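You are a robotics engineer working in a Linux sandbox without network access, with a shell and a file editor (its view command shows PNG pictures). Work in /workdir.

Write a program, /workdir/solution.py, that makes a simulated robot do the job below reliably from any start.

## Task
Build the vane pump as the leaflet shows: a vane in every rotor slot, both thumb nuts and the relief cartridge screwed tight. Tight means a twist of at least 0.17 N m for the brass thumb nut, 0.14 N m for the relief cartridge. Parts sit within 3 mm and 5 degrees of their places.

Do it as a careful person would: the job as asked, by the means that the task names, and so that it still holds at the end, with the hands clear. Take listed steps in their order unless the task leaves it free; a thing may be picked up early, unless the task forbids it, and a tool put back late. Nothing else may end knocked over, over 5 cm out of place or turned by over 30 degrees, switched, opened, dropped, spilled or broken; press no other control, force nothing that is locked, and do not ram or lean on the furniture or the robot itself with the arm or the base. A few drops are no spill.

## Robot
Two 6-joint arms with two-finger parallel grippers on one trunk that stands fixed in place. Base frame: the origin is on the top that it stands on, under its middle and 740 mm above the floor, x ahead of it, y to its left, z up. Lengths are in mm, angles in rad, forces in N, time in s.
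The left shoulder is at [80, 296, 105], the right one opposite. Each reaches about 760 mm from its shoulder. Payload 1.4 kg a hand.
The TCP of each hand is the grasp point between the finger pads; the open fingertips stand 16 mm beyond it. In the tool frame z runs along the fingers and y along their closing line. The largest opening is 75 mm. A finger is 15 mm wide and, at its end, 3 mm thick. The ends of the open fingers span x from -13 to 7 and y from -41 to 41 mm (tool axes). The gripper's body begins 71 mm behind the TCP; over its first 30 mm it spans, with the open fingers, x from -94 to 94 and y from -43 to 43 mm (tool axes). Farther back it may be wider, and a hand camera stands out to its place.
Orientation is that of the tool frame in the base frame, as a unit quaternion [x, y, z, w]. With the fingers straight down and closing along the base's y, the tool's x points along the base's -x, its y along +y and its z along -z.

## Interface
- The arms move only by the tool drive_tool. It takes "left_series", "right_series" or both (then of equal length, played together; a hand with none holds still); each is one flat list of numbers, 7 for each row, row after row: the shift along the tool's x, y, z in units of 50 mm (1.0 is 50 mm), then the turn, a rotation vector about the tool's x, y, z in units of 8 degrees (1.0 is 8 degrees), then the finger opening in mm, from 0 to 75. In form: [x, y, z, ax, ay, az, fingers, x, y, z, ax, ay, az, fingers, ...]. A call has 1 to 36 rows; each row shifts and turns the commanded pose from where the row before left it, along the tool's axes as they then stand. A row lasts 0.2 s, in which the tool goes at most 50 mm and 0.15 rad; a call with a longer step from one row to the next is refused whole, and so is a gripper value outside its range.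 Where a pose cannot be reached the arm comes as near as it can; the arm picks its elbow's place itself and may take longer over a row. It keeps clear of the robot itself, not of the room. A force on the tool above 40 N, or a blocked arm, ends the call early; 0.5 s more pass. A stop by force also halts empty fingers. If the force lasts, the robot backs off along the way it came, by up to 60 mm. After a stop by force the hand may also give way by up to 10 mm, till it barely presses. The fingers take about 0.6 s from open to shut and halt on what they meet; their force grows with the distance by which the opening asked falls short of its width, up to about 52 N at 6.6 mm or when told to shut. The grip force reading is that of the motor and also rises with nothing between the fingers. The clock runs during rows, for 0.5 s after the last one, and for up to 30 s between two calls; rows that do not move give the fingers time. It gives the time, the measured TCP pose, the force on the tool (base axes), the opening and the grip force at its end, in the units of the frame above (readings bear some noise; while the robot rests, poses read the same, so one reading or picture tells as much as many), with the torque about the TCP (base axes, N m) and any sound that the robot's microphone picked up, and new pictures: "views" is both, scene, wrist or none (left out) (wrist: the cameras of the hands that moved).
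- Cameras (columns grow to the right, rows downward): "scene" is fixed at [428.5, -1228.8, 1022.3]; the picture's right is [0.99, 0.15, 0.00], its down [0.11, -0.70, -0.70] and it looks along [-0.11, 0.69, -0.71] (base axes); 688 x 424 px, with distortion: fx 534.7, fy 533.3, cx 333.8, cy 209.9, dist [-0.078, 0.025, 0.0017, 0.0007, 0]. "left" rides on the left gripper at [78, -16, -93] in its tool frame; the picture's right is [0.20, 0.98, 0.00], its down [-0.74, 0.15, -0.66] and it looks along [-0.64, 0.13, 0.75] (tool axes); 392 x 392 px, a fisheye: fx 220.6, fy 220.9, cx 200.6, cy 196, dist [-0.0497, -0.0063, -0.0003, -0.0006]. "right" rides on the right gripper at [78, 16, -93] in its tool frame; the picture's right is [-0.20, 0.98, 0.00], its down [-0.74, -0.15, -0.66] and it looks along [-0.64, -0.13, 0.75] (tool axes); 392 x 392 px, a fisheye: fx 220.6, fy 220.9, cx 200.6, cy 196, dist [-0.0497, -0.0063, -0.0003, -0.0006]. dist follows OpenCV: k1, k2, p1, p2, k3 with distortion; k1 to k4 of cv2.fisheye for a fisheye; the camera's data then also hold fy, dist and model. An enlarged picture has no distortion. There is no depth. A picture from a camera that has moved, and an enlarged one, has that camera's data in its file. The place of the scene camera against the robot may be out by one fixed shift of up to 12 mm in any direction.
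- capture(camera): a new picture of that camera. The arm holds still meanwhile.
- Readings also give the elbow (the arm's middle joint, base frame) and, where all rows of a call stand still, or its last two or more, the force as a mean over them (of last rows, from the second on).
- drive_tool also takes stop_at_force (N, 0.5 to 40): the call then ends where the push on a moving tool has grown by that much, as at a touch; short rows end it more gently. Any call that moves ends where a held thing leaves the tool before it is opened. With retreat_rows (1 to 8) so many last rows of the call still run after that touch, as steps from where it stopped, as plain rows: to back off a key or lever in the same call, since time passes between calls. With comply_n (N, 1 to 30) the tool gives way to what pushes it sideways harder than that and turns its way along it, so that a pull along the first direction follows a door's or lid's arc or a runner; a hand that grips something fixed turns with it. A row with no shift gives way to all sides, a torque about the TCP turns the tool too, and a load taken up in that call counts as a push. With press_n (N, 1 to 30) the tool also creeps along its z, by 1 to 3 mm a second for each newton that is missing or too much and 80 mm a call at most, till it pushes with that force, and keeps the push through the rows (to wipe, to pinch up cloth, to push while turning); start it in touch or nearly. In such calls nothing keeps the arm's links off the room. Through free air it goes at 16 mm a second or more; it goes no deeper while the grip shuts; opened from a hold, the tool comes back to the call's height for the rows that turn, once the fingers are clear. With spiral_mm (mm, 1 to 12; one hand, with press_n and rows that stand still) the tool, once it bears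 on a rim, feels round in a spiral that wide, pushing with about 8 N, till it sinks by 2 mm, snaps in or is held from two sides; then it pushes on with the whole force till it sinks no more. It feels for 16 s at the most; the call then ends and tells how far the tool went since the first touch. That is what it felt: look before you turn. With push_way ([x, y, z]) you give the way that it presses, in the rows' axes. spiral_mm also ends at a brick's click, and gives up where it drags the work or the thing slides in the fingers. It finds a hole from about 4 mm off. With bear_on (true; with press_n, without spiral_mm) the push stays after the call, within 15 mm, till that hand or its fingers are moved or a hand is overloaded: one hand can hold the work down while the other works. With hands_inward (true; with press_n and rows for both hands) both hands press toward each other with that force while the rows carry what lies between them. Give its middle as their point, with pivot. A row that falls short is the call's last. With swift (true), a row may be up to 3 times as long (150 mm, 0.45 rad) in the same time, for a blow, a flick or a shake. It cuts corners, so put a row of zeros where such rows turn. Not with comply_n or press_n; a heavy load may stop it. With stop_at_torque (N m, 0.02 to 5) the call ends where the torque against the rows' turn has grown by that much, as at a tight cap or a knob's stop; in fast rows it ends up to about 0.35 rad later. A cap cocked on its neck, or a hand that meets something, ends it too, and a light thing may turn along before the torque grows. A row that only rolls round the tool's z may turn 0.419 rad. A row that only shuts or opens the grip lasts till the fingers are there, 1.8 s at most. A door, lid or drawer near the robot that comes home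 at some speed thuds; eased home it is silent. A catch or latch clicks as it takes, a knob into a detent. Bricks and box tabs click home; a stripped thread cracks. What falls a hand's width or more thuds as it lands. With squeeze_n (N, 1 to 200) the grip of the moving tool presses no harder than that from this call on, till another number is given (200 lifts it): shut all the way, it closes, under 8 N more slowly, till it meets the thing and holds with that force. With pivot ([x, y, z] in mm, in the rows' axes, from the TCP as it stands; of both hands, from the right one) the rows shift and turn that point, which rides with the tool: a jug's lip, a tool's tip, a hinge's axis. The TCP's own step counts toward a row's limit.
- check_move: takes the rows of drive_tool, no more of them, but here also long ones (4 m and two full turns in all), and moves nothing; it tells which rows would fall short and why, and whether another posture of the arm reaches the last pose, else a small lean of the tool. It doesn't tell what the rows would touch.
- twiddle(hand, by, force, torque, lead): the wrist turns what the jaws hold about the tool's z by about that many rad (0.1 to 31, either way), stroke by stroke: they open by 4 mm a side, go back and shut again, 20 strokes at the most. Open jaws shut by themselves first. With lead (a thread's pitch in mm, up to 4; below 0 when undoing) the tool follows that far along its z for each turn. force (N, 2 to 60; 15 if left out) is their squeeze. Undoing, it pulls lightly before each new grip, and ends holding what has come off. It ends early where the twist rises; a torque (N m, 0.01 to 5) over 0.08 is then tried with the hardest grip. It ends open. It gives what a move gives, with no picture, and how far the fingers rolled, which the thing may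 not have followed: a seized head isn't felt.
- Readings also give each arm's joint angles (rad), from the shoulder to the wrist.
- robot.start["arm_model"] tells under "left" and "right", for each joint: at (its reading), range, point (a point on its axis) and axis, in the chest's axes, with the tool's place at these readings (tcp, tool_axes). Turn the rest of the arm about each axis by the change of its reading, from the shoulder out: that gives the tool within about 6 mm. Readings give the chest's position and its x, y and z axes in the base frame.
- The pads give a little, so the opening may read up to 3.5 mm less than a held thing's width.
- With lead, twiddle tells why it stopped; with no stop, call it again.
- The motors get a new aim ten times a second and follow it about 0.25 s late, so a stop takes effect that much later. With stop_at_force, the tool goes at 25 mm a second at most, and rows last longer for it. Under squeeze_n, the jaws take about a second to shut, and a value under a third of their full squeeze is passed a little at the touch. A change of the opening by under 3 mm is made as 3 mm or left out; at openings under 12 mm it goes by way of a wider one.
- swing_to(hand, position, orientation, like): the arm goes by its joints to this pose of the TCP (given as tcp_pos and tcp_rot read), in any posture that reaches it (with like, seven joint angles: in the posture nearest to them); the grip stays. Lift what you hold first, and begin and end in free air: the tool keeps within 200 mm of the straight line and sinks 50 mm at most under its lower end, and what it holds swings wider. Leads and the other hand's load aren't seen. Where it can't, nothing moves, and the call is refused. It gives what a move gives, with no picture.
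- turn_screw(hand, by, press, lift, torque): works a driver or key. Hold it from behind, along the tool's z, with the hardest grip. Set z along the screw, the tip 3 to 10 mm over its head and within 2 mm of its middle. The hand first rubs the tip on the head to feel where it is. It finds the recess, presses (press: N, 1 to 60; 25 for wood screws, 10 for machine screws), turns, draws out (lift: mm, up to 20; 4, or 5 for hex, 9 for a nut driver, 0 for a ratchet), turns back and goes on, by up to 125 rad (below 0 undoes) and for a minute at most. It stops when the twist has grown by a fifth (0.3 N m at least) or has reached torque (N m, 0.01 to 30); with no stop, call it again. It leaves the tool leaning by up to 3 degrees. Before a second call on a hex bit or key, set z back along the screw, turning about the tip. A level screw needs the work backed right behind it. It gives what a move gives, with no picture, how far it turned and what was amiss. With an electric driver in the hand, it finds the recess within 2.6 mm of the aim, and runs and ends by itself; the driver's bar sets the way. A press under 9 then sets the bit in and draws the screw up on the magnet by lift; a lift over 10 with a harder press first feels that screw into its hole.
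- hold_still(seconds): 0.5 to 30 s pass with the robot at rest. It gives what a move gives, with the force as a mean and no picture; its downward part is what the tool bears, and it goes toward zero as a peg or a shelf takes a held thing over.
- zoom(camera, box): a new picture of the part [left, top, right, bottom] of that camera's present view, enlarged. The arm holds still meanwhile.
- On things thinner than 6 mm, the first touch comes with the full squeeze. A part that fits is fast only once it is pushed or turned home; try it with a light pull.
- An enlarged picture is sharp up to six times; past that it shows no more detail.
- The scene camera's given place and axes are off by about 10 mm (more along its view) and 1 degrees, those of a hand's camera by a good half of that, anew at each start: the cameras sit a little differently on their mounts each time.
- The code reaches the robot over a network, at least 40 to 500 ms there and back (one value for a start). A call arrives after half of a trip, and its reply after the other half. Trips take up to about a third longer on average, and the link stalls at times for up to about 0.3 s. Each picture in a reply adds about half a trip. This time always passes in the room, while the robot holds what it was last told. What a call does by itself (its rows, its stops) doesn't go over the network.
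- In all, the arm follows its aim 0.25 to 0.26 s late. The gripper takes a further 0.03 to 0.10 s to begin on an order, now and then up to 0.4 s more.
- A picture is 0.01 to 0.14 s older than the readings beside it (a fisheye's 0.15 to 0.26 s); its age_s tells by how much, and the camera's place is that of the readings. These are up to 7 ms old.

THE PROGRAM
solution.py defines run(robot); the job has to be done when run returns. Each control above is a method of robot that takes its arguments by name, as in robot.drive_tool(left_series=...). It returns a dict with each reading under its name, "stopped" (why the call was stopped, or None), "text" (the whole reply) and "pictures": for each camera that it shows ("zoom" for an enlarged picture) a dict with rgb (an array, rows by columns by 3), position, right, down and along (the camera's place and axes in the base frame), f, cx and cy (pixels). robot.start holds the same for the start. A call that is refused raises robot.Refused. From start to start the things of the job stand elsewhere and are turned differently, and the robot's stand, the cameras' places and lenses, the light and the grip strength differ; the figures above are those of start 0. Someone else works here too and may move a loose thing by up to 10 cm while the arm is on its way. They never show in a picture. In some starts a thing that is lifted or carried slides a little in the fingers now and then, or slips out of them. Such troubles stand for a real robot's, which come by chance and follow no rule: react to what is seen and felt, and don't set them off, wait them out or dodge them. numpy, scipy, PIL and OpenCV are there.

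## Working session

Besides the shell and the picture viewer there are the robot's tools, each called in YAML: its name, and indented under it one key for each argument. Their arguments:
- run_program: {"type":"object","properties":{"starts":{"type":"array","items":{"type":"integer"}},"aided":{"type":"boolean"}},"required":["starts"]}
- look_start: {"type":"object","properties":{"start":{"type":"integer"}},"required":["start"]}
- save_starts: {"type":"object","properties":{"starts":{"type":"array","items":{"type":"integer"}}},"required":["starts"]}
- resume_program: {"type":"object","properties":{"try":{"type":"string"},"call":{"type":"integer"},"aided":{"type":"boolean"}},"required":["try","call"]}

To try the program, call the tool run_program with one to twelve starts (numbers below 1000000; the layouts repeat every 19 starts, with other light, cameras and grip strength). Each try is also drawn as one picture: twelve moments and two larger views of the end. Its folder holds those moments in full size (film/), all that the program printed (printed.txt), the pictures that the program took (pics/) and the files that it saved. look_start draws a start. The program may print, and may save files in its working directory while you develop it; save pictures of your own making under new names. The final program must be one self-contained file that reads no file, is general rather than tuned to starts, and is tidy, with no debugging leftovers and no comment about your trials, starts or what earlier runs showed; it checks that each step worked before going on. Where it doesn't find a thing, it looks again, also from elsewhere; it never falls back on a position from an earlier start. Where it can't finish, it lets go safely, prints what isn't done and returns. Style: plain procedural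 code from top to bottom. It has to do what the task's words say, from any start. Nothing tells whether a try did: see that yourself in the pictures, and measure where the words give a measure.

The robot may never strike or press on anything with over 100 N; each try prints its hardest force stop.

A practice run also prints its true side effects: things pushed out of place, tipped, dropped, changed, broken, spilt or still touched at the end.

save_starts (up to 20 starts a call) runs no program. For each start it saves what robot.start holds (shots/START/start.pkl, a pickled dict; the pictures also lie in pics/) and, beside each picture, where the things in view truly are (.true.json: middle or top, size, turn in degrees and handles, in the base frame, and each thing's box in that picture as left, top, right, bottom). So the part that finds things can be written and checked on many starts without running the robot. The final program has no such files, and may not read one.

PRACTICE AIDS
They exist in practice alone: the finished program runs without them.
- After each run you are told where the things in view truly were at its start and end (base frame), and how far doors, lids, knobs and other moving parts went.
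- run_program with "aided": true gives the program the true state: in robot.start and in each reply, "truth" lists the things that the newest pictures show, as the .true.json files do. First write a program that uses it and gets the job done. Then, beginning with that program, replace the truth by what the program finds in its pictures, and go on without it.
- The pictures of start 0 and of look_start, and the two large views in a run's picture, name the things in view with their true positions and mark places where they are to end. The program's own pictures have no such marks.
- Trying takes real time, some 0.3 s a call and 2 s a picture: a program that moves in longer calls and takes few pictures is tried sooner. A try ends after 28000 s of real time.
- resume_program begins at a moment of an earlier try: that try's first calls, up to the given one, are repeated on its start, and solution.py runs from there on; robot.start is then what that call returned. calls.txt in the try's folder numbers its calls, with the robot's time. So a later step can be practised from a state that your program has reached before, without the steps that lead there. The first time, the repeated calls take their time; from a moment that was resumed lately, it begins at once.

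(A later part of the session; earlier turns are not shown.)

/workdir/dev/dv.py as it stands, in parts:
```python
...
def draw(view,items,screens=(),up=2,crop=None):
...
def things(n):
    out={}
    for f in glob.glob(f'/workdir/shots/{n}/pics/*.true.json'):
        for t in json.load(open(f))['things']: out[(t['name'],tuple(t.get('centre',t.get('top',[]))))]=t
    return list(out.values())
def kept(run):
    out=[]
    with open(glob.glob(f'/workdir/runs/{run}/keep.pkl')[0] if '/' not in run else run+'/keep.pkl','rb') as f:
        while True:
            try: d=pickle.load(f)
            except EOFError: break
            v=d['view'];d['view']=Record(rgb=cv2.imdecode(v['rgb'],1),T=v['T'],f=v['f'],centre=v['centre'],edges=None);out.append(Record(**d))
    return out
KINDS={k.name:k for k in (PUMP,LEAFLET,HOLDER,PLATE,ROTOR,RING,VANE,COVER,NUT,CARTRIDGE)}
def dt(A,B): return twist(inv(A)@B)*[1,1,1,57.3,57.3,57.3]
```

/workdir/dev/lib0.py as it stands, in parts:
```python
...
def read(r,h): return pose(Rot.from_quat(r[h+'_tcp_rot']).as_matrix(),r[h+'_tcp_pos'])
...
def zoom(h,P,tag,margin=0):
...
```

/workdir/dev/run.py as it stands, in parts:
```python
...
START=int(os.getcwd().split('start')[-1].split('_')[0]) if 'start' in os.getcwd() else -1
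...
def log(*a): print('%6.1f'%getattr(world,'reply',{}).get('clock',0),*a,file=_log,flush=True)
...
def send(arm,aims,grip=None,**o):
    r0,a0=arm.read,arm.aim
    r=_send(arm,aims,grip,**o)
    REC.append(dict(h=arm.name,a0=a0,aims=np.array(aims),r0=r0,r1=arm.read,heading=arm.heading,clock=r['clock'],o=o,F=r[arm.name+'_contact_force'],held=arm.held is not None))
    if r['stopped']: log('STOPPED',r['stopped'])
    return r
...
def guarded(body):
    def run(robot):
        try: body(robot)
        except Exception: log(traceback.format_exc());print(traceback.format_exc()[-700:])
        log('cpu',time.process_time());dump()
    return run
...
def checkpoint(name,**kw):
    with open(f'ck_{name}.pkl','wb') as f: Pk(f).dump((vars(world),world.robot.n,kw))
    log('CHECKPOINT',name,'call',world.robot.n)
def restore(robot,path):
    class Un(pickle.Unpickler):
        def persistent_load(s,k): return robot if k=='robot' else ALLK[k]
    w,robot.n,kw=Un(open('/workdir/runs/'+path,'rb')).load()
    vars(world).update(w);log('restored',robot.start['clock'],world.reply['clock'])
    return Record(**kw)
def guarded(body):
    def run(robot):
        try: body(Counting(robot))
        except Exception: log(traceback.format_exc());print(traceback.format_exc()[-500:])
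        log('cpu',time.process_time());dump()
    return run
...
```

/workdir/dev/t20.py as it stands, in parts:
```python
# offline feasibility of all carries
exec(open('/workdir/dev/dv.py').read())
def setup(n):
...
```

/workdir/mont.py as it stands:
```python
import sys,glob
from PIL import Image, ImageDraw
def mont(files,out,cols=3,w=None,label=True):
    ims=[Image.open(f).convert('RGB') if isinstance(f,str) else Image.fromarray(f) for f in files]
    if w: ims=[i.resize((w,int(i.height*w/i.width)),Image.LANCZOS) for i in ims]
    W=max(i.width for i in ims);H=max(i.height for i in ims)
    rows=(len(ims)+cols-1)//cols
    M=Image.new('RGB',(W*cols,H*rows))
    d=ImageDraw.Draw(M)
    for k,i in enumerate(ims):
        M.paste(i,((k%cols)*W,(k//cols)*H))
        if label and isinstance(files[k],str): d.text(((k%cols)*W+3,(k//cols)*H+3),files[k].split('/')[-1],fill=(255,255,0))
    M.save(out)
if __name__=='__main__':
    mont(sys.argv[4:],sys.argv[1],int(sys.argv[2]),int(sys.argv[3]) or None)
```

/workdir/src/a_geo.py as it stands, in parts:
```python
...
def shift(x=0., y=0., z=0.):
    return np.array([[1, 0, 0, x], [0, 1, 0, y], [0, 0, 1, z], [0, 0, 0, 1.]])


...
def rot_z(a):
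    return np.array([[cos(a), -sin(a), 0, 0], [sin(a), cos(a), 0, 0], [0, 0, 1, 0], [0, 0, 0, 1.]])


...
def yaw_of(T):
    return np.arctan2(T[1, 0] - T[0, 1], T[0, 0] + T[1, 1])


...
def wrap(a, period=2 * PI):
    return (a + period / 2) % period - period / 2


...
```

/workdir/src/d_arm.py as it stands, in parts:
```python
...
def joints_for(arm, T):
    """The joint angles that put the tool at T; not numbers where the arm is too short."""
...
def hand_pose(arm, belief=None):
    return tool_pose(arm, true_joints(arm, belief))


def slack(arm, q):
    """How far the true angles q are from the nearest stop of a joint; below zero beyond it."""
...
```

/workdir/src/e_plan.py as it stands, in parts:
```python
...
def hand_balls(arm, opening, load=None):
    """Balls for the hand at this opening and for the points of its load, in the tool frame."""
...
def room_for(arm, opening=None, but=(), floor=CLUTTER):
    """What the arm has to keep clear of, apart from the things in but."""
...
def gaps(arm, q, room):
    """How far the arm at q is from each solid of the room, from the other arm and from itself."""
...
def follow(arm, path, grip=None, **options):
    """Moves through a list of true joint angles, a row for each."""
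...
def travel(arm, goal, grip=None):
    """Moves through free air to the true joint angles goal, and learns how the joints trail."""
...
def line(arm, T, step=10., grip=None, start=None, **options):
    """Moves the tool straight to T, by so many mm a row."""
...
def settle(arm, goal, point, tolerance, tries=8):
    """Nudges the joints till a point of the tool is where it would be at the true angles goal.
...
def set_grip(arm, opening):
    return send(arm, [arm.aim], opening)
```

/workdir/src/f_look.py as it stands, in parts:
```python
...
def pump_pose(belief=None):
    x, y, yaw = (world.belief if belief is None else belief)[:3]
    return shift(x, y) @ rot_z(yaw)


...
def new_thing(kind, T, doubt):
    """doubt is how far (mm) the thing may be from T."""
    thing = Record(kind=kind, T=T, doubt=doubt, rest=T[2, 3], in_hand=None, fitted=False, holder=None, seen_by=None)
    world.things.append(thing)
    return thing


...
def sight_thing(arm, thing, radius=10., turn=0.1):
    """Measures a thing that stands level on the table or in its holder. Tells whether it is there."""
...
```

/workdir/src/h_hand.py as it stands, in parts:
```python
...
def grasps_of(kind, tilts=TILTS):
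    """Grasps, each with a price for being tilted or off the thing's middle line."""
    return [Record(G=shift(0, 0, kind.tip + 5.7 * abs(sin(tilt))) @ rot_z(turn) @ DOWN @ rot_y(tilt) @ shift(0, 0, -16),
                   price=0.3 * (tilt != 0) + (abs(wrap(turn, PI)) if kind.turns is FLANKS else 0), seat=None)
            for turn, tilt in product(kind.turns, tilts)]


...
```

```bash
cd /workdir; sed -n '/calibr/,$p;/#10/,$p' runs/015_start2/log.txt | uniq | grep -v "pump r" | cut -c1-330 | awk 'NR>=1' | tail -92 | grep -v "^left_\|^chest"
```

```text
 191.7 #28 held cam ring r f466 score 0.48 len 3343 [ 0.03 -0.01  0.04 -0.1  -0.05 -0.03]
 198.6 lined miss 1.0 [ 0.45  0.29 46.13  0.01  0.   -0.  ] moved [ 0.22 -0.26 -0.09 -0.    0.   -0.  ]
 200.6 dipped [ 0.69  0.01 37.63 -0.02 -0.02 -0.  ] entry 43.599999999999994 [-1.4, -1.3, -4.3]
 203.1 lowered [-0.22 -0.04  0.67 -0.   -0.    0.01] [-1.6, 1.9, 2.8]
 207.9 #31 cam ring r f577 score 0.45 len 3350 [-0.09 -0.2   0.61 -0.16  0.03  0.36]
 207.9 seated [-0.14 -0.15  0.57 -0.    0.    0.01]
 207.9 CHECKPOINT ring call 123
 207.9 plan vane tilt 0.0 [-0.49 -0.35  2.47  1.02  0.    1.07] [ 0.44  0.2   1.77  1.17  0.   -0.44]
 215.5 #32 vane r f1167 score 0.37 len 503 [-6.16 -0.11 -0.01 -0.31  0.31  0.47]
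 218.9 #33 vane r f1462 score 0.34 len 812 [-0.53  0.4   0.15 -0.05  0.72  0.15]
 222.6 picked vane miss 0.8 [-0.06  0.46  1.31 -0.    0.01 -0.  ] width 3.1 52.4
 225.7 #34 held vane r f1462 score 0.41 len 679 [ 0.72  0.15  1.02  0.09 -0.06  0.26]
 231.0 #35 held vane r f1462 score 0.32 len 679 [ 0.17 -0.05 -0.32 -0.02  0.14  0.21]
 231.0 #36 rotor r f1036 score 0.61 len 4624 [-0.44 -1.94  0.17 -0.06  0.09 -0.  ]
 237.8 #37 rotor r f986 score 0.59 len 4690 [ 0.51  0.26 -0.45  0.04 -0.08 -0.2 ]
 237.8 lined miss 0.5 [ 0.68 -0.35 28.12  0.01 -0.02  0.01] moved [-0.28  0.43 -0.44  0.    0.   -0.  ]
 240.0 dipped [-0.42 -0.63 18.41 -0.01  0.02  0.01] entry 24 [-3.4, -1.1, 0.1]
 241.3 lowered [-1.29 -0.49  8.09 -0.01  0.02  0.  ] [4.0, 0.8, 4.6]
 245.0 #38 vane r f1462 score 0.40 len 552 [-4.67 -0.38  6.94 -0.75 -1.59  0.43]
 245.0 seated [-4.67 -0.38  6.94 -0.01 -0.03  0.01]
 245.0 plan vane tilt 0.0 [-0.59 -0.19  2.36  0.97  0.    1.16] [0.56 0.11 1.88 1.16 0.   0.23]
 252.3 #39 vane r f1142 score 0.37 len 507 [-5.07 -0.69  0.34 -0.35  0.23  0.62]
 255.5 #40 vane r f1462 score 0.33 len 813 [0.3  0.94 0.01 0.16 0.51 0.13]
 260.3 picked vane miss 0.8 [-0.21  0.14  1.38  0.   -0.    0.  ] width 3.1 51.8
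 263.3 #41 held vane r f1462 score 0.43 len 714 [-0.27 -0.    0.7   0.01  0.45  0.5 ]
 269.1 #42 held vane r f1462 score 0.34 len 715 [ 0.09  0.04 -0.23  0.17  0.16  0.05]
 269.1 #43 rotor r f1247 score 0.55 len 3584 [0.27 0.02 0.51 0.08 0.01 0.01]
 272.6 #44 rotor r f1195 score 0.58 len 3205 [ 0.26  0.02 -0.18  0.19 -0.06 -0.08]
 272.6 lined miss 0.9 [-0.09 -0.19 26.35 -0.01 -0.01  0.  ] moved [ 0.18  0.18 -0.16  0.    0.   -0.  ]
 274.8 dipped [-1.51  0.11 17.96  0.    0.03  0.  ] entry 24 [-1.1, 0.1, 2.0]
 276.1 lowered [-1.59  0.33  7.96  0.    0.02  0.  ] [3.4, 4.1, 6.1]
 279.8 #45 vane r f1462 score 0.51 len 456 [-3.09  0.57  0.36 -0.37  0.15 -2.63]
 279.8 seated [-3.09  0.57  0.36 -0.01  0.   -0.05]
 279.8 plan cover tilt 28.0 [0.99 0.94 0.9  0.82 0.08 0.14] [ 0.37 -0.13  2.06  1.02  0.45  1.16]
 285.2 #46 cover r f558 score 0.38 len 1482 [ 0.26  4.65  4.    0.34 -1.44  0.09]
 288.6 #47 cover r f732 score 0.34 len 2205 [0.94 0.93 0.72 0.02 0.02 0.27]
 297.4 picked cover miss 0.8 [-0.38  0.28 -0.1  -0.    0.01 -0.  ] width 58.8 51.9
 300.5 #48 held cover r f712 score 0.43 len 2060 [-0.55 -0.14  0.16  0.08  0.8  -0.49]
 306.0 #49 held cover r f709 score 0.36 len 2046 [ 0.04  0.01  0.02 -0.18 -0.05  0.07]
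 311.7 lined miss 0.8 [-0.54  0.62 22.58 -0.    0.   -0.01] moved [ 2.08  0.12  0.38 -0.   -0.    0.01]
 318.9 lined miss 0.6 [ 0.27 -0.96 23.23 -0.01 -0.   -0.  ] moved [-0.09  0.43  0.15  0.    0.    0.  ]
 320.9 dipped [ 0.18 -0.52 11.92  0.03  0.01 -0.  ] entry 19.599999999999994 [-1.0, -0.5, -1.0]
 322.4 lowered [ 0.27  0.08 -0.24  0.01  0.    0.  ] [1.1, 1.2, 6.7]
 326.3 #53 cover r f632 score 0.47 len 1898 [ 0.77  0.44 -0.64  0.36  0.42  0.13]
 326.3 seated [ 0.71  0.37 -0.51  0.01  0.01  0.  ]
 326.3 CHECKPOINT cover call 209
 326.3 relay thumb nut right tilt 28.0 [ 1.28  0.25  2.19  1.19 -0.    0.01] [162.61 -18.09   0.  ]
 333.1 #54 thumb nut r f1116 score 0.48 len 1523 [-4.82 -0.8   1.22  0.05  0.07  5.22]
 336.7 #55 thumb nut r f1462 score 0.48 len 2427 [-0.69 -0.51  0.6   0.91  0.25 14.8 ]
 341.0 picked thumb nut miss 0.7 [-0.28  0.12 -0.67  0.   -0.01  0.01] width 23.5 52.3
 344.0 #56 held thumb nut r f1462 score 0.51 len 2277 [ 0.12  0.36  0.08  0.49  0.58 -0.12]
 349.7 #57 held thumb nut r f1462 score 0.62 len 2277 [ 0.01 -0.    0.02 -0.02 -0.02 -0.02]
 356.6 set down [ 0.32 -4.31  1.29 -0.02 -0.01  0.  ]
 360.3 plan thumb nut tilt 0.0 [1.24 0.35 1.83 0.98 0.   0.07] [ 0.65  0.23  1.63  1.28 -0.   -0.1 ]
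 364.1 #58 thumb nut r f1382 score 0.45 len 2448 [ 0.01  1.27  1.65  1.28  1.03 -0.16]
 367.8 #59 thumb nut r f1462 score 0.49 len 3126 [-0.41 -0.51 -0.34 -0.14  0.    0.26]
 372.9 picked thumb nut miss 0.7 [ 0.4  -0.    0.38 -0.    0.   -0.01] width 23.5 51.5
 375.9 #60 held thumb nut r f1462 score 0.52 len 2640 [ 0.06 -0.13  0.31  0.1   0.03 -0.22]
 380.6 #61 held thumb nut r f1462 score 0.48 len 2640 [-0.   -0.01 -0.   -0.02  0.03 -4.94]
 384.4 lined miss 1.0 [0.2  0.01 8.93 0.   0.   0.01] moved [-2.93 -1.89  0.48  0.    0.    0.01]
 386.1 lined miss 0.9 [-0.11 -0.23  9.83  0.    0.    0.  ] moved [-3.02 -2.23 -0.11 -0.   -0.    0.01]
 388.2 dipped [ 0.26 -0.73  6.17 -0.01 -0.01  0.  ] entry 7.5 [-2.3, -2.0, 3.3]
 388.2 CHECKPOINT nut call 250
 388.2 [ 0.64  0.26  1.58  1.3   0.04 -0.05] [ 284.24 -114.57  113.52]
 456.3 twiddle {'by': 6.3, 'force': 15, 'torque': 0.25, 'lead': 1} {'stopped': None, 'clock': 456.3, 'fingers rolled': 2.618, 'strokes': 5} [ 0.49  0.09  1.82  1.27  0.04 -1.81] [ 285.36 -112.8   101.71] [0.06, 0.01, 0.03] 75.1
 456.3 clock: 456.3
right_tcp_pos: [297.7, -116.0, 104.7]
right_tcp_rot: [0.61, 0.792, -0.007, -0.024]
right_contact_force: [2.3, 1.3, 1.1]
right_mean force: [1.8, 1.25, 1.72]
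right_ft_torque: [0.06, 0.01, 0.03]
right_width: 75.1
right_gripper_force: 0.0
right_joint angles: [0.494, 0.089, 0.0, 1.82, 1.265, 1.532, 1.805]
right_elbow: [98.1, -279.0, 368.0]
fingers rolled: 2.618
strokes: 5
 525.4 twiddle {'by': 15, 'force': 15, 'torque': 0.25, 'lead': 1} {'stopped': None, 'clock': 525.4, 'fingers rolled': 0.052, 'strokes': 3} [ 0.51  0.09  1.84  1.26  0.05 -1.82] [ 280.69 -109.67   97.2 ] [0.03, 0.04, 0.09] 75.1
 564.0 twiddle {'by': 15, 'force': 15, 'torque': 0.25, 'lead': 1} {'stopped': 'the arm has no room for the strokes', 'clock': 564.0, 'fingers rolled': 0.052, 'strokes': 3} [ 0.52  0.06  1.88  1.24  0.05 -2.05] [ 282.06 -110.43   94.79] [-0.1, 0.03, 0.1] 30.9
 565.0 twiddle {'by': 15, 'force': 15, 'torque': 0.25, 'lead': 1} {'stopped': 'the grip shut on nothing', 'clock': 565.0, 'fingers rolled': 0.0, 'strokes': 0} [ 0.52  0.05  1.88  1.24  0.07 -2.05] [ 282.46 -106.83   98.63] [0.05, -0.01, 0.01] 24.1
 565.0 cpu 47.861847949
```

```bash
cd /workdir; tail -26 runs/015_start12/log.txt | cut -c1-250; grep -n "twiddle\|nut\|relay\|set down\|cover\|CHECK" runs/015_start4/log.txt | cut -c1-330
```

```text
 100.5 #12 held relief cartridge r f1202 score 0.58 len 2707 [-0.2  -0.08  0.94 -2.64  0.08 -0.17]
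 106.1 #13 held relief cartridge r f1198 score 0.57 len 2703 [-0.21  0.11 -0.24 -0.03 -0.02 -0.01]
 112.2 set down [ 2.39  1.13  0.98  0.   -0.03  0.  ]
 116.1 plan relief cartridge tilt 35.00000000000003 [-0.57 -0.19  2.48  0.28  0.1   0.15] [-0.18  0.46  1.95  0.96  0.94 -1.3 ]
 119.4 #14 relief cartridge r f1328 score 0.51 len 2355 [  0.59   0.23   0.45 -13.19   1.6    0.2 ]
 123.5 #15 relief cartridge r f1462 score 0.59 len 2520 [ -0.35  -0.22   0.21 -13.17   0.08   0.26]
 128.4 picked relief cartridge miss 0.4 [-0.25 -0.04  0.11  0.   -0.    0.  ] width 24.3 53.4
 131.7 #16 held relief cartridge r f1423 score 0.58 len 2157 [-0.06 -0.02  0.48 -1.59  0.   -0.18]
 139.2 #17 held relief cartridge r f1419 score 0.63 len 2173 [-0.04  0.02 -0.06 -0.05 -0.14  0.13]
 139.2 #18 pump r f381 score 0.58 len 4176 [-3.32 -0.12 -1.04 -0.8   0.45  0.4 ]
 147.5 #19 pump r f358 score 0.57 len 4089 [-0.6   0.64  0.21 -0.2   0.3  -0.15]
 147.5 lined miss 0.8 [ 9.29 -0.43 -0.13 -0.01 -0.    0.01] moved [ 0.45 -0.66  0.55 -0.   -0.   -0.  ]
 147.5 #20 pump r f359 score 0.57 len 4096 [-0.31  0.47  0.05 -0.12  0.2  -0.16]
 147.5 lined miss 0.7 [ 9.28 -0.4  -0.14 -0.01 -0.    0.01] moved [ 0.01 -0.23  0.22 -0.    0.    0.  ]
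 150.6 dipped [ 3.76 -0.4  -0.11 -0.01 -0.01 -0.  ] entry 6 [-0.8, 0.3, 2.2]
 152.2 dip 2.6291116850645437 [-1.0, -0.5, 1.6]
 153.8 dip 1.2128562916867693 [-0.9, -0.3, 2.9]
 155.4 dip -2.009478478337762 [-2.0, 1.1, 2.1]
 155.4 CHECKPOINT port call 77
 159.2 #21 relief cartridge r f1462 score 0.65 len 2071 [-0.41  0.33 -2.   -0.54  0.51  5.9 ]
 159.2 [[-0.77 -0.64 -0.   92.09]
 [ 0.64 -0.77  0.    0.2 ]
 [-0.    0.    1.   23.59]
 [ 0.    0.    0.    1.  ]]
 159.2 CHECKPOINT stood call 81
 159.2 cpu 25.118596321
54: 215.2 CHECKPOINT ring call 130
85: 296.8 relay cover left tilt 0.0 [-0.6  -0.29  2.5   0.93  0.    0.73] [162.61 -18.09   0.  ]
92: 358.4 #56 cover l f419 score 0.73 len 1311 [-8.24  6.76 -3.83  0.98  1.39  0.26]
93: 361.7 #57 cover l f475 score 0.60 len 1781 [-0.27 -0.98 -0.08  0.62  0.06  0.2 ]
94: 363.8 picked cover miss 0.9 [ 0.11 -0.89 -0.03 -0.   -0.01 -0.01] width 58.8 57.1
95: 366.6 #58 held cover l f463 score 0.61 len 1678 [-0.46  0.11 -0.28  0.22  0.16 -0.19]
96: 372.7 #59 held cover l f462 score 0.66 len 1676 [-0.01 -0.07  0.15 -0.16 -0.05 -0.03]
97: 377.5 set down [-3.05 -1.91  1.75 -0.    0.02  0.  ]
98: 388.2 plan cover tilt 0.0 [1.27 0.33 1.86 0.93 0.01 0.31] [ 0.27  0.12  1.82  1.2  -0.   -1.06]
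99: 394.9 #60 cover r f576 score 0.67 len 1468 [-3.36  2.    0.61  0.35 -1.24  0.77]
100: 398.1 #61 cover r f576 score 0.61 len 1756 [-0.14 -0.74 -0.52 -0.46  0.39 -0.04]
101: 405.2 picked cover miss 0.8 [ 0.9  -0.04  0.34 -0.   -0.    0.  ] width 58.8 57.3
102: 408.0 #62 held cover r f558 score 0.66 len 1662 [-0.09 -0.03 -0.05 -0.08  0.15  0.06]
103: 415.4 #63 held cover r f558 score 0.53 len 1663 [ 0.09 -0.01  0.09 -0.16 -0.09 -0.06]
109: 432.9 #66 cover r f634 score 0.53 len 1691 [-0.28  0.39 -0.28  0.41 -0.17  0.12]
111: 432.9 CHECKPOINT cover call 266
112: 432.9 plan thumb nut tilt 0.0 [0.84 0.62 1.44 1.09 0.   0.21] [0.58 0.16 1.72 1.26 0.   0.21]
113: 438.7 #67 thumb nut r f1102 score 0.44 len 1781 [ 0.47 -4.08  0.62 -0.3  -0.05  3.51]
114: 442.0 #68 thumb nut r f1462 score 0.53 len 2764 [-0.04 -0.6  -0.49 -0.1  -0.21  0.11]
115: 449.7 picked thumb nut miss 0.5 [ 0.54  0.3   0.21  0.   -0.   -0.  ] width 23.4 57.2
116: 452.5 #69 held thumb nut r f1462 score 0.58 len 2346 [ 0.16  0.12  0.08  0.    0.02 -4.89]
117: 456.0 #70 held thumb nut r f1462 score 0.56 len 2347 [ 0.03  0.03  0.05  0.05 -0.02 -0.03]
122: 468.3 CHECKPOINT nut call 295
124: 498.8 twiddle {'by': 6.3, 'force': 15, 'torque': 0.25, 'lead': 1} {'stopped': 'the arm has no room for the strokes', 'clock': 498.8, 'fingers rolled': 2.478, 'strokes': 5} [ 0.39  0.03  1.86  1.3  -0.01 -1.7 ] [ 290.18 -155.44  108.39] [0.07, -0.12, 0.1] 24.2
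147: 532.6 twiddle {'by': 15, 'force': 15, 'torque': 0.25, 'lead': 1} {'stopped': 'the arm has no room for the strokes', 'clock': 532.6, 'fingers rolled': 0.052, 'strokes': 3} [ 0.39 -0.05  1.95  1.28  0.   -2.05] [ 289.92 -158.73  106.36] [-0.04, 0.04, 0.03] 24.2
148: 599.9 twiddle {'by': 15, 'force': 15, 'torque': 0.25, 'lead': 1} {'stopped': None, 'clock': 599.9, 'fingers rolled': 0.052, 'strokes': 3} [ 0.37 -0.04  1.93  1.29  0.04 -2.05] [ 290.63 -158.13  108.81] [0.01, 0.06, 0.02] 74.9
149: 670.5 twiddle {'by': 15, 'force': 15, 'torque': 0.25, 'lead': 1} {'stopped': None, 'clock': 670.5, 'fingers rolled': 0.052, 'strokes': 3} [ 0.35 -0.05  1.95  1.28  0.05 -2.05] [ 290.22 -162.44  107.61] [-0.02, 0.0, 0.06] 74.9
```

```bash
cd /workdir; cat > dev/t18.py <<'E'
exec(open('/workdir/dev/dv.py').read())
K=kept('015_start2')
print([t for t in K[-1].truth if 'nut' in t['name'] or 'cover' in t['name']] if isinstance(K[-1].truth,list) else K[-1].truth)
ims=[]
def kd(k):
    t=k.tag.replace('held ','');return PUMP if t=='pump' else KINDS[t]
for k in K:
    if k.n in (38,45,53,59,61,62,63,64):
        ims.append(draw(k.view,[(kd(k).shape,k.T)],up=1));print(k.n,k.tag,k.score,dt(k.T0,k.T))
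K=kept('015_start12')
for k in K:
    if k.n in (14,17,19,21):
        ims.append(draw(k.view,[((LYING_CARTRIDGE if k.n<19 else kd(k)).shape,k.T)],up=1))
mont(ims,'v/a.png',4)
E
python dev/t18.py; sed -n 250,256p runs/015_start2/calls.txt
```

```text
[{'name': 'clear pump cover', 'centre': [295.0, -160.0, 82.0], 'size': [100.0, 60.0, 12.0], 'yaw': 90.0, 'tilt': 0, 'foot_top_z': [76.0, 88.0]}, {'name': 'brass thumb nut', 'centre': [295.0, -120.0, 104.0], 'size': [25.0, 25.0, 13.0], 'yaw': -103.0, 'tilt': 1, 'foot_top_z': [97.0, 111.0]}, {'name': 'brass thumb nut', 'centre': [328.0, -386.0, 7.0], 'size': [25.0, 25.0, 13.0], 'yaw': -163.0, 'tilt': 0, 'foot_top_z': [0.0, 13.0]}]
38 vane 0.39620672970655646 [-4.67 -0.38  6.94 -0.75 -1.59  0.43]
45 vane 0.5092709001021245 [-3.09  0.57  0.36 -0.37  0.15 -2.63]
53 cover 0.47415096744931634 [ 0.77  0.44 -0.64  0.36  0.42  0.13]
59 thumb nut 0.4861304325824459 [-0.41 -0.51 -0.34 -0.14  0.    0.26]
61 held thumb nut 0.47845886723147574 [-0.   -0.01 -0.   -0.02  0.03 -4.94]
62 pump 0.45149780233220727 [ 0.18  0.88 -0.67 -0.14  0.08  0.11]
63 pump 0.47477010560629884 [-0.36  1.08 -0.25 -0.    0.19  0.06]
64 pump 0.46114694550309276 [-0.21  1.04 -0.32 -0.03  0.15  0.1 ]
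250 388.2 s drive_tool
251 456.3 s twiddle
252 525.4 s twiddle
253 564.0 s twiddle
254 565.0 s twiddle
```

View /workdir/v/a.png

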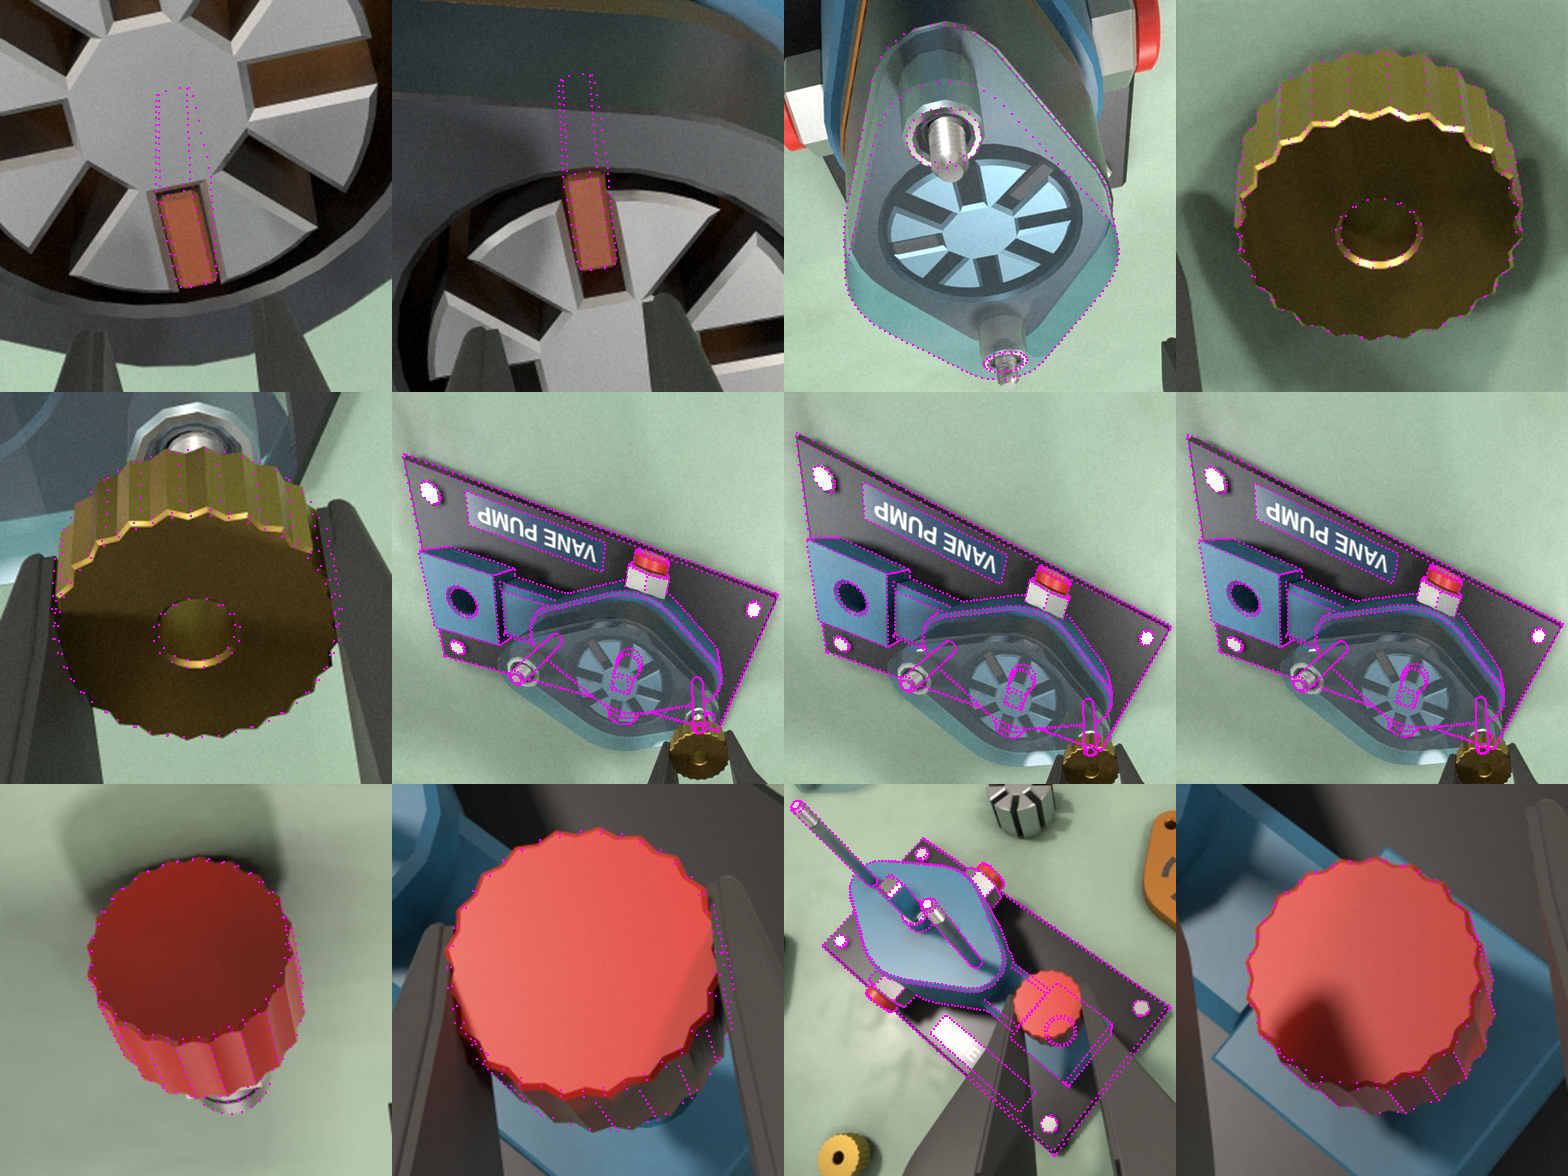

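```bash
cd /workdir; cat > solution.py <<'E'
exec(open('/workdir/dev/run.py').read())
def stroke_yaws(arm,thing,p,G):
    room=room_for(arm,thing.kind.width+14,[thing],0);room.hand=hand_balls(arm,thing.kind.width+14)
    yaws=np.arange(0,2*PI,.1);Q=[joints_for(arm,shift(*p)@rot_z(a)@G) for a in yaws]
    ok=[slack(arm,q)>.025 and gaps(arm,q,room).min()>2 for q in Q]
    best=[];cur=[]
    for k in range(2*len(yaws)):
        cur=cur+[k*.1] if ok[k%len(yaws)] else []
        if len(cur)>len(best): best=cur
    return np.array(best[::-1])-.0168*0
def tr(arm,name):
    r=world.robot.zoom(camera=arm.name,box=[100,150,300,350])
    return [(t['centre'],t['yaw'],t['tilt'],t['foot_top_z']) for t in r['truth'] if name in t['name'] and t['centre'][2]>20]
def state(arm):
    r=world.reply
    return 'F',r[arm.name+'_contact_force'],'Tq',r[arm.name+'_ft_torque'],'lag',((arm.aim-arm.read)*1000).round(),'w',arm.width,r[arm.name+'_gripper_force'],[v for k,v in r.items() if 'sound' in k or 'hear' in k]
def body(robot):
    nutcase=START==2
    ck=restore(robot,'015_start2/ck_nut.pkl' if nutcase else '015_start12/ck_stood.pkl')
    arm=world.arms[1]
    if nutcase:
        thing=arm.held;p=(hand_pose(arm)@thing.in_hand)[:3,3];p[:2]=ck.seat[:2,3];name='nut'
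    else:
        thing=[t for t in world.things if t.kind is CARTRIDGE][0];p=thing.T[:3,3].copy();name='relief'
        for k,z in ((PLATE,BODY_TOP),(RING,PLATE_TOP),(COVER,RING_TOP)): new_thing(k,pump_pose()@shift(0,0,z),0)
        new_thing(NUT,pump_pose()@shift(40,0,COVER_TOP),0)
    kind=thing.kind;G=grasps_of(kind,(0,))[0].G
    yaws=stroke_yaws(arm,thing,p,G);log('yaws',yaws[0],yaws[-1])
    if not nutcase: del world.things[-4:]
    def Tof(a,dz=0): return shift(*p)@shift(0,0,dz)@rot_z(a)@G
    def turn(yaws,dz0,dz1,**o):
        return follow(arm,[joints_for(arm,Tof(a,dz)) for a,dz in zip(yaws,np.linspace(dz0,dz1,len(yaws)))],**o)
    log(tr(arm,name))
    if nutcase:
        a0=yaw_of(hand_pose(arm)@inv(G));a0=yaws[0]-((yaws[0]-a0)%(2*PI))
        turn(yaws[yaws<a0],-1,-2);log('first',*state(arm),tr(arm,name));arm.held=None
    else:
        travel(arm,joints_for(arm,Tof(yaws[0],30)),40);line(arm,Tof(yaws[0]),6)
    z0=p[2]
    for k in range(16):
        if k or nutcase:
            send(arm,[arm.read+arm.bias]);set_grip(arm,kind.width+14)
            turn(yaws[::-1],0,0)
        thing.T=shift(*p);thing.rest=p[2];thing.seen_by=arm;world.belief_cov*=1e-6
        if sight_thing(arm,thing,4,.2): p=thing.T[:3,3].copy()
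        settle(arm,joints_for(arm,Tof(yaws[0])),(0,0,14),(1.,1.2,.025,.1))
        send(arm,[arm.aim],0,squeeze_n=15)
        n=len(yaws)//2
        turn(yaws[1:n],-1,-1.3);log(' half',*state(arm))
        turn(yaws[n:],-1.3,-1.6);log('stroke',k,'z %.2f'%(p[2]-z0),*state(arm),tr(arm,name))
        if k in (3,5,7,9,11): checkpoint('s%d'%k,p=p)
        if k>1 and abs(p[2]-zz[-2])<.15: break
        zz=(zz if k else [])+[p[2]]
    checkpoint('seated',p=p)
    send(arm,[arm.read+arm.bias]);set_grip(arm,kind.width+14)
    mid=yaws[len(yaws)//3]
    turn(yaws[::-1][yaws[::-1]<=mid],0,0)
    settle(arm,joints_for(arm,Tof(mid)),(0,0,14),(1.,1.2,.025,.1))
    send(arm,[arm.aim],0,squeeze_n=200)
    for k in range(30):
        turn([mid-.02*k,mid-.02*k],0,0);log('hard',k,'yaw %.3f'%(wrap(yaw_of(hand_pose(arm)@inv(G))-mid)),*state(arm),tr(arm,name))
    log(world.reply['text'][-300:])
run=guarded(body)
E
```

```text
(no output)
```

resume_program:
  try: "015_start12"
  call: 81
  aided: true

```text
start 12: the program ran to its end; ended at 426 s after 137 calls; force stops 0; side effects: none; picture: runs/016_start12/film.png
truly, at the start (base frame, mm): bronze port plate middle [473.0, -94.0, 4.0], turned 100.0 degrees; cam ring middle [169.0, -121.0, 12.0], turned 60.0 degrees; slotted rotor middle [376.0, -18.0, 12.0], turned 77.0 degrees; pump vane middle [400.0, -399.0, 16.0], turned 64.0 degrees; pump vane middle [436.0, -416.0, 16.0], turned 64.0 degrees; pump vane middle [472.0, -434.0, 16.0], turned 64.0 degrees; pump vane middle [508.0, -451.0, 16.0], turned 64.0 degrees; pump vane middle [417.0, -363.0, 16.0], turned 64.0 degrees; pump vane middle [453.0, -380.0, 16.0], turned 64.0 degrees; pump vane middle [489.0, -398.0, 16.0], turned 64.0 degrees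; pump vane middle [525.0, -415.0, 16.0], turned 64.0 degrees; clear pump cover middle [245.0, 63.0, 6.0], turned 16.0 degrees; brass thumb nut middle [259.0, -232.0, 7.0], turned 67.0 degrees; brass thumb nut middle [669.0, -220.0, 7.0], turned -84.0 degrees; relief cartridge middle [540.0, -342.0, 13.0], turned 35.0 degrees; vane holder middle [462.0, -407.0, 6.0], turned -26.0 degrees
truly, at the end (base frame, mm): bronze port plate middle [473.0, -94.0, 4.0], turned 100.0 degrees; cam ring middle [169.0, -121.0, 12.0], turned 60.0 degrees; slotted rotor middle [376.0, -18.0, 12.0], turned 77.0 degrees; pump vane middle [400.0, -399.0, 16.0], turned 64.0 degrees; pump vane middle [436.0, -416.0, 16.0], turned 64.0 degrees; pump vane middle [472.0, -434.0, 16.0], turned 64.0 degrees; pump vane middle [508.0, -451.0, 16.0], turned 64.0 degrees; pump vane middle [417.0, -363.0, 16.0], turned 64.0 degrees; pump vane middle [453.0, -380.0, 16.0], turned 64.0 degrees; pump vane middle [489.0, -398.0, 16.0], turned 64.0 degrees; pump vane middle [525.0, -415.0, 16.0], turned 64.0 degrees; clear pump cover middle [245.0, 63.0, 6.0], turned 16.0 degrees; brass thumb nut middle [259.0, -232.0, 7.0], turned 67.0 degrees; brass thumb nut middle [669.0, -220.0, 7.0], turned -84.0 degrees; relief cartridge middle [387.0, -182.0, 39.0], turned -89.0 degrees; vane holder middle [462.0, -407.0, 6.0], turned -26.0 degrees
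[joints_for(arm,Tof(a,dz)) for a,dz in zip(yaws,np.linspace(dz0,dz1,len(yaws)))],**o)
  File "/workdir/src/e_plan.py", line 167, in follow
    return send(arm, aims, grip, **options)
  File "<string>", line 32, in send
  File "/workdir/src/d_arm.py", line 139, in send
    raise Trouble('the %s arm was stopped: %s' % (arm.name, reply['stopped']))
<run_path>.Trouble: the right arm was stopped: stopped in row 15 (right hand): the held thing left the tool; the commanded pose is now the measured one
```

resume_program:
  try: "015_start2"
  call: 250
  aided: true

```text
start 2: the program ran to its end; ended at 829 s after 252 calls; force stops 0; side effects: vane nut is still touched; picture: runs/017_start2/film.png
truly, at the start (base frame, mm): bronze port plate middle [125.0, -64.0, 4.0], turned 153.0 degrees; cam ring middle [433.0, -156.0, 12.0], turned -148.0 degrees; slotted rotor middle [369.0, -14.0, 12.0], turned 106.0 degrees; pump vane middle [139.0, -426.0, 16.0], turned 33.0 degrees; pump vane middle [161.0, -460.0, 16.0], turned 33.0 degrees; pump vane middle [182.0, -493.0, 16.0], turned 33.0 degrees; pump vane middle [204.0, -527.0, 16.0], turned 33.0 degrees; pump vane middle [173.0, -404.0, 16.0], turned 33.0 degrees; pump vane middle [194.0, -438.0, 16.0], turned 33.0 degrees; pump vane middle [216.0, -472.0, 16.0], turned 33.0 degrees; pump vane middle [238.0, -505.0, 16.0], turned 33.0 degrees; clear pump cover middle [364.0, 178.0, 6.0], turned 66.0 degrees; brass thumb nut middle [98.0, -175.0, 7.0], turned 14.0 degrees; brass thumb nut middle [328.0, -386.0, 7.0], turned -163.0 degrees; relief cartridge middle [223.0, -640.0, 13.0], turned -35.0 degrees; vane holder middle [188.0, -466.0, 6.0], turned -57.0 degrees
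truly, at the end (base frame, mm): bronze port plate middle [295.0, -160.0, 48.0], turned -90.0 degrees; cam ring middle [294.0, -160.0, 64.0], turned -90.0 degrees; slotted rotor middle [295.0, -160.0, 64.0], turned 90.0 degrees; pump vane middle [310.0, -161.0, 64.0], turned 0.0 degrees; pump vane middle [282.0, -173.0, 64.0], turned 42.0 degrees; pump vane middle [216.0, -471.0, 16.0], turned 33.0 degrees; pump vane middle [238.0, -505.0, 16.0], turned 33.0 degrees; clear pump cover middle [295.0, -160.0, 82.0], turned 90.0 degrees; brass thumb nut middle [295.0, -120.0, 95.0], turned -145.0 degrees; brass thumb nut middle [328.0, -386.0, 7.0], turned -163.0 degrees; leaflet middle [614.0, -180.0, 133.0], turned -90.0 degrees; vane holder middle [188.0, -465.0, 6.0], turned -57.0 degrees
```

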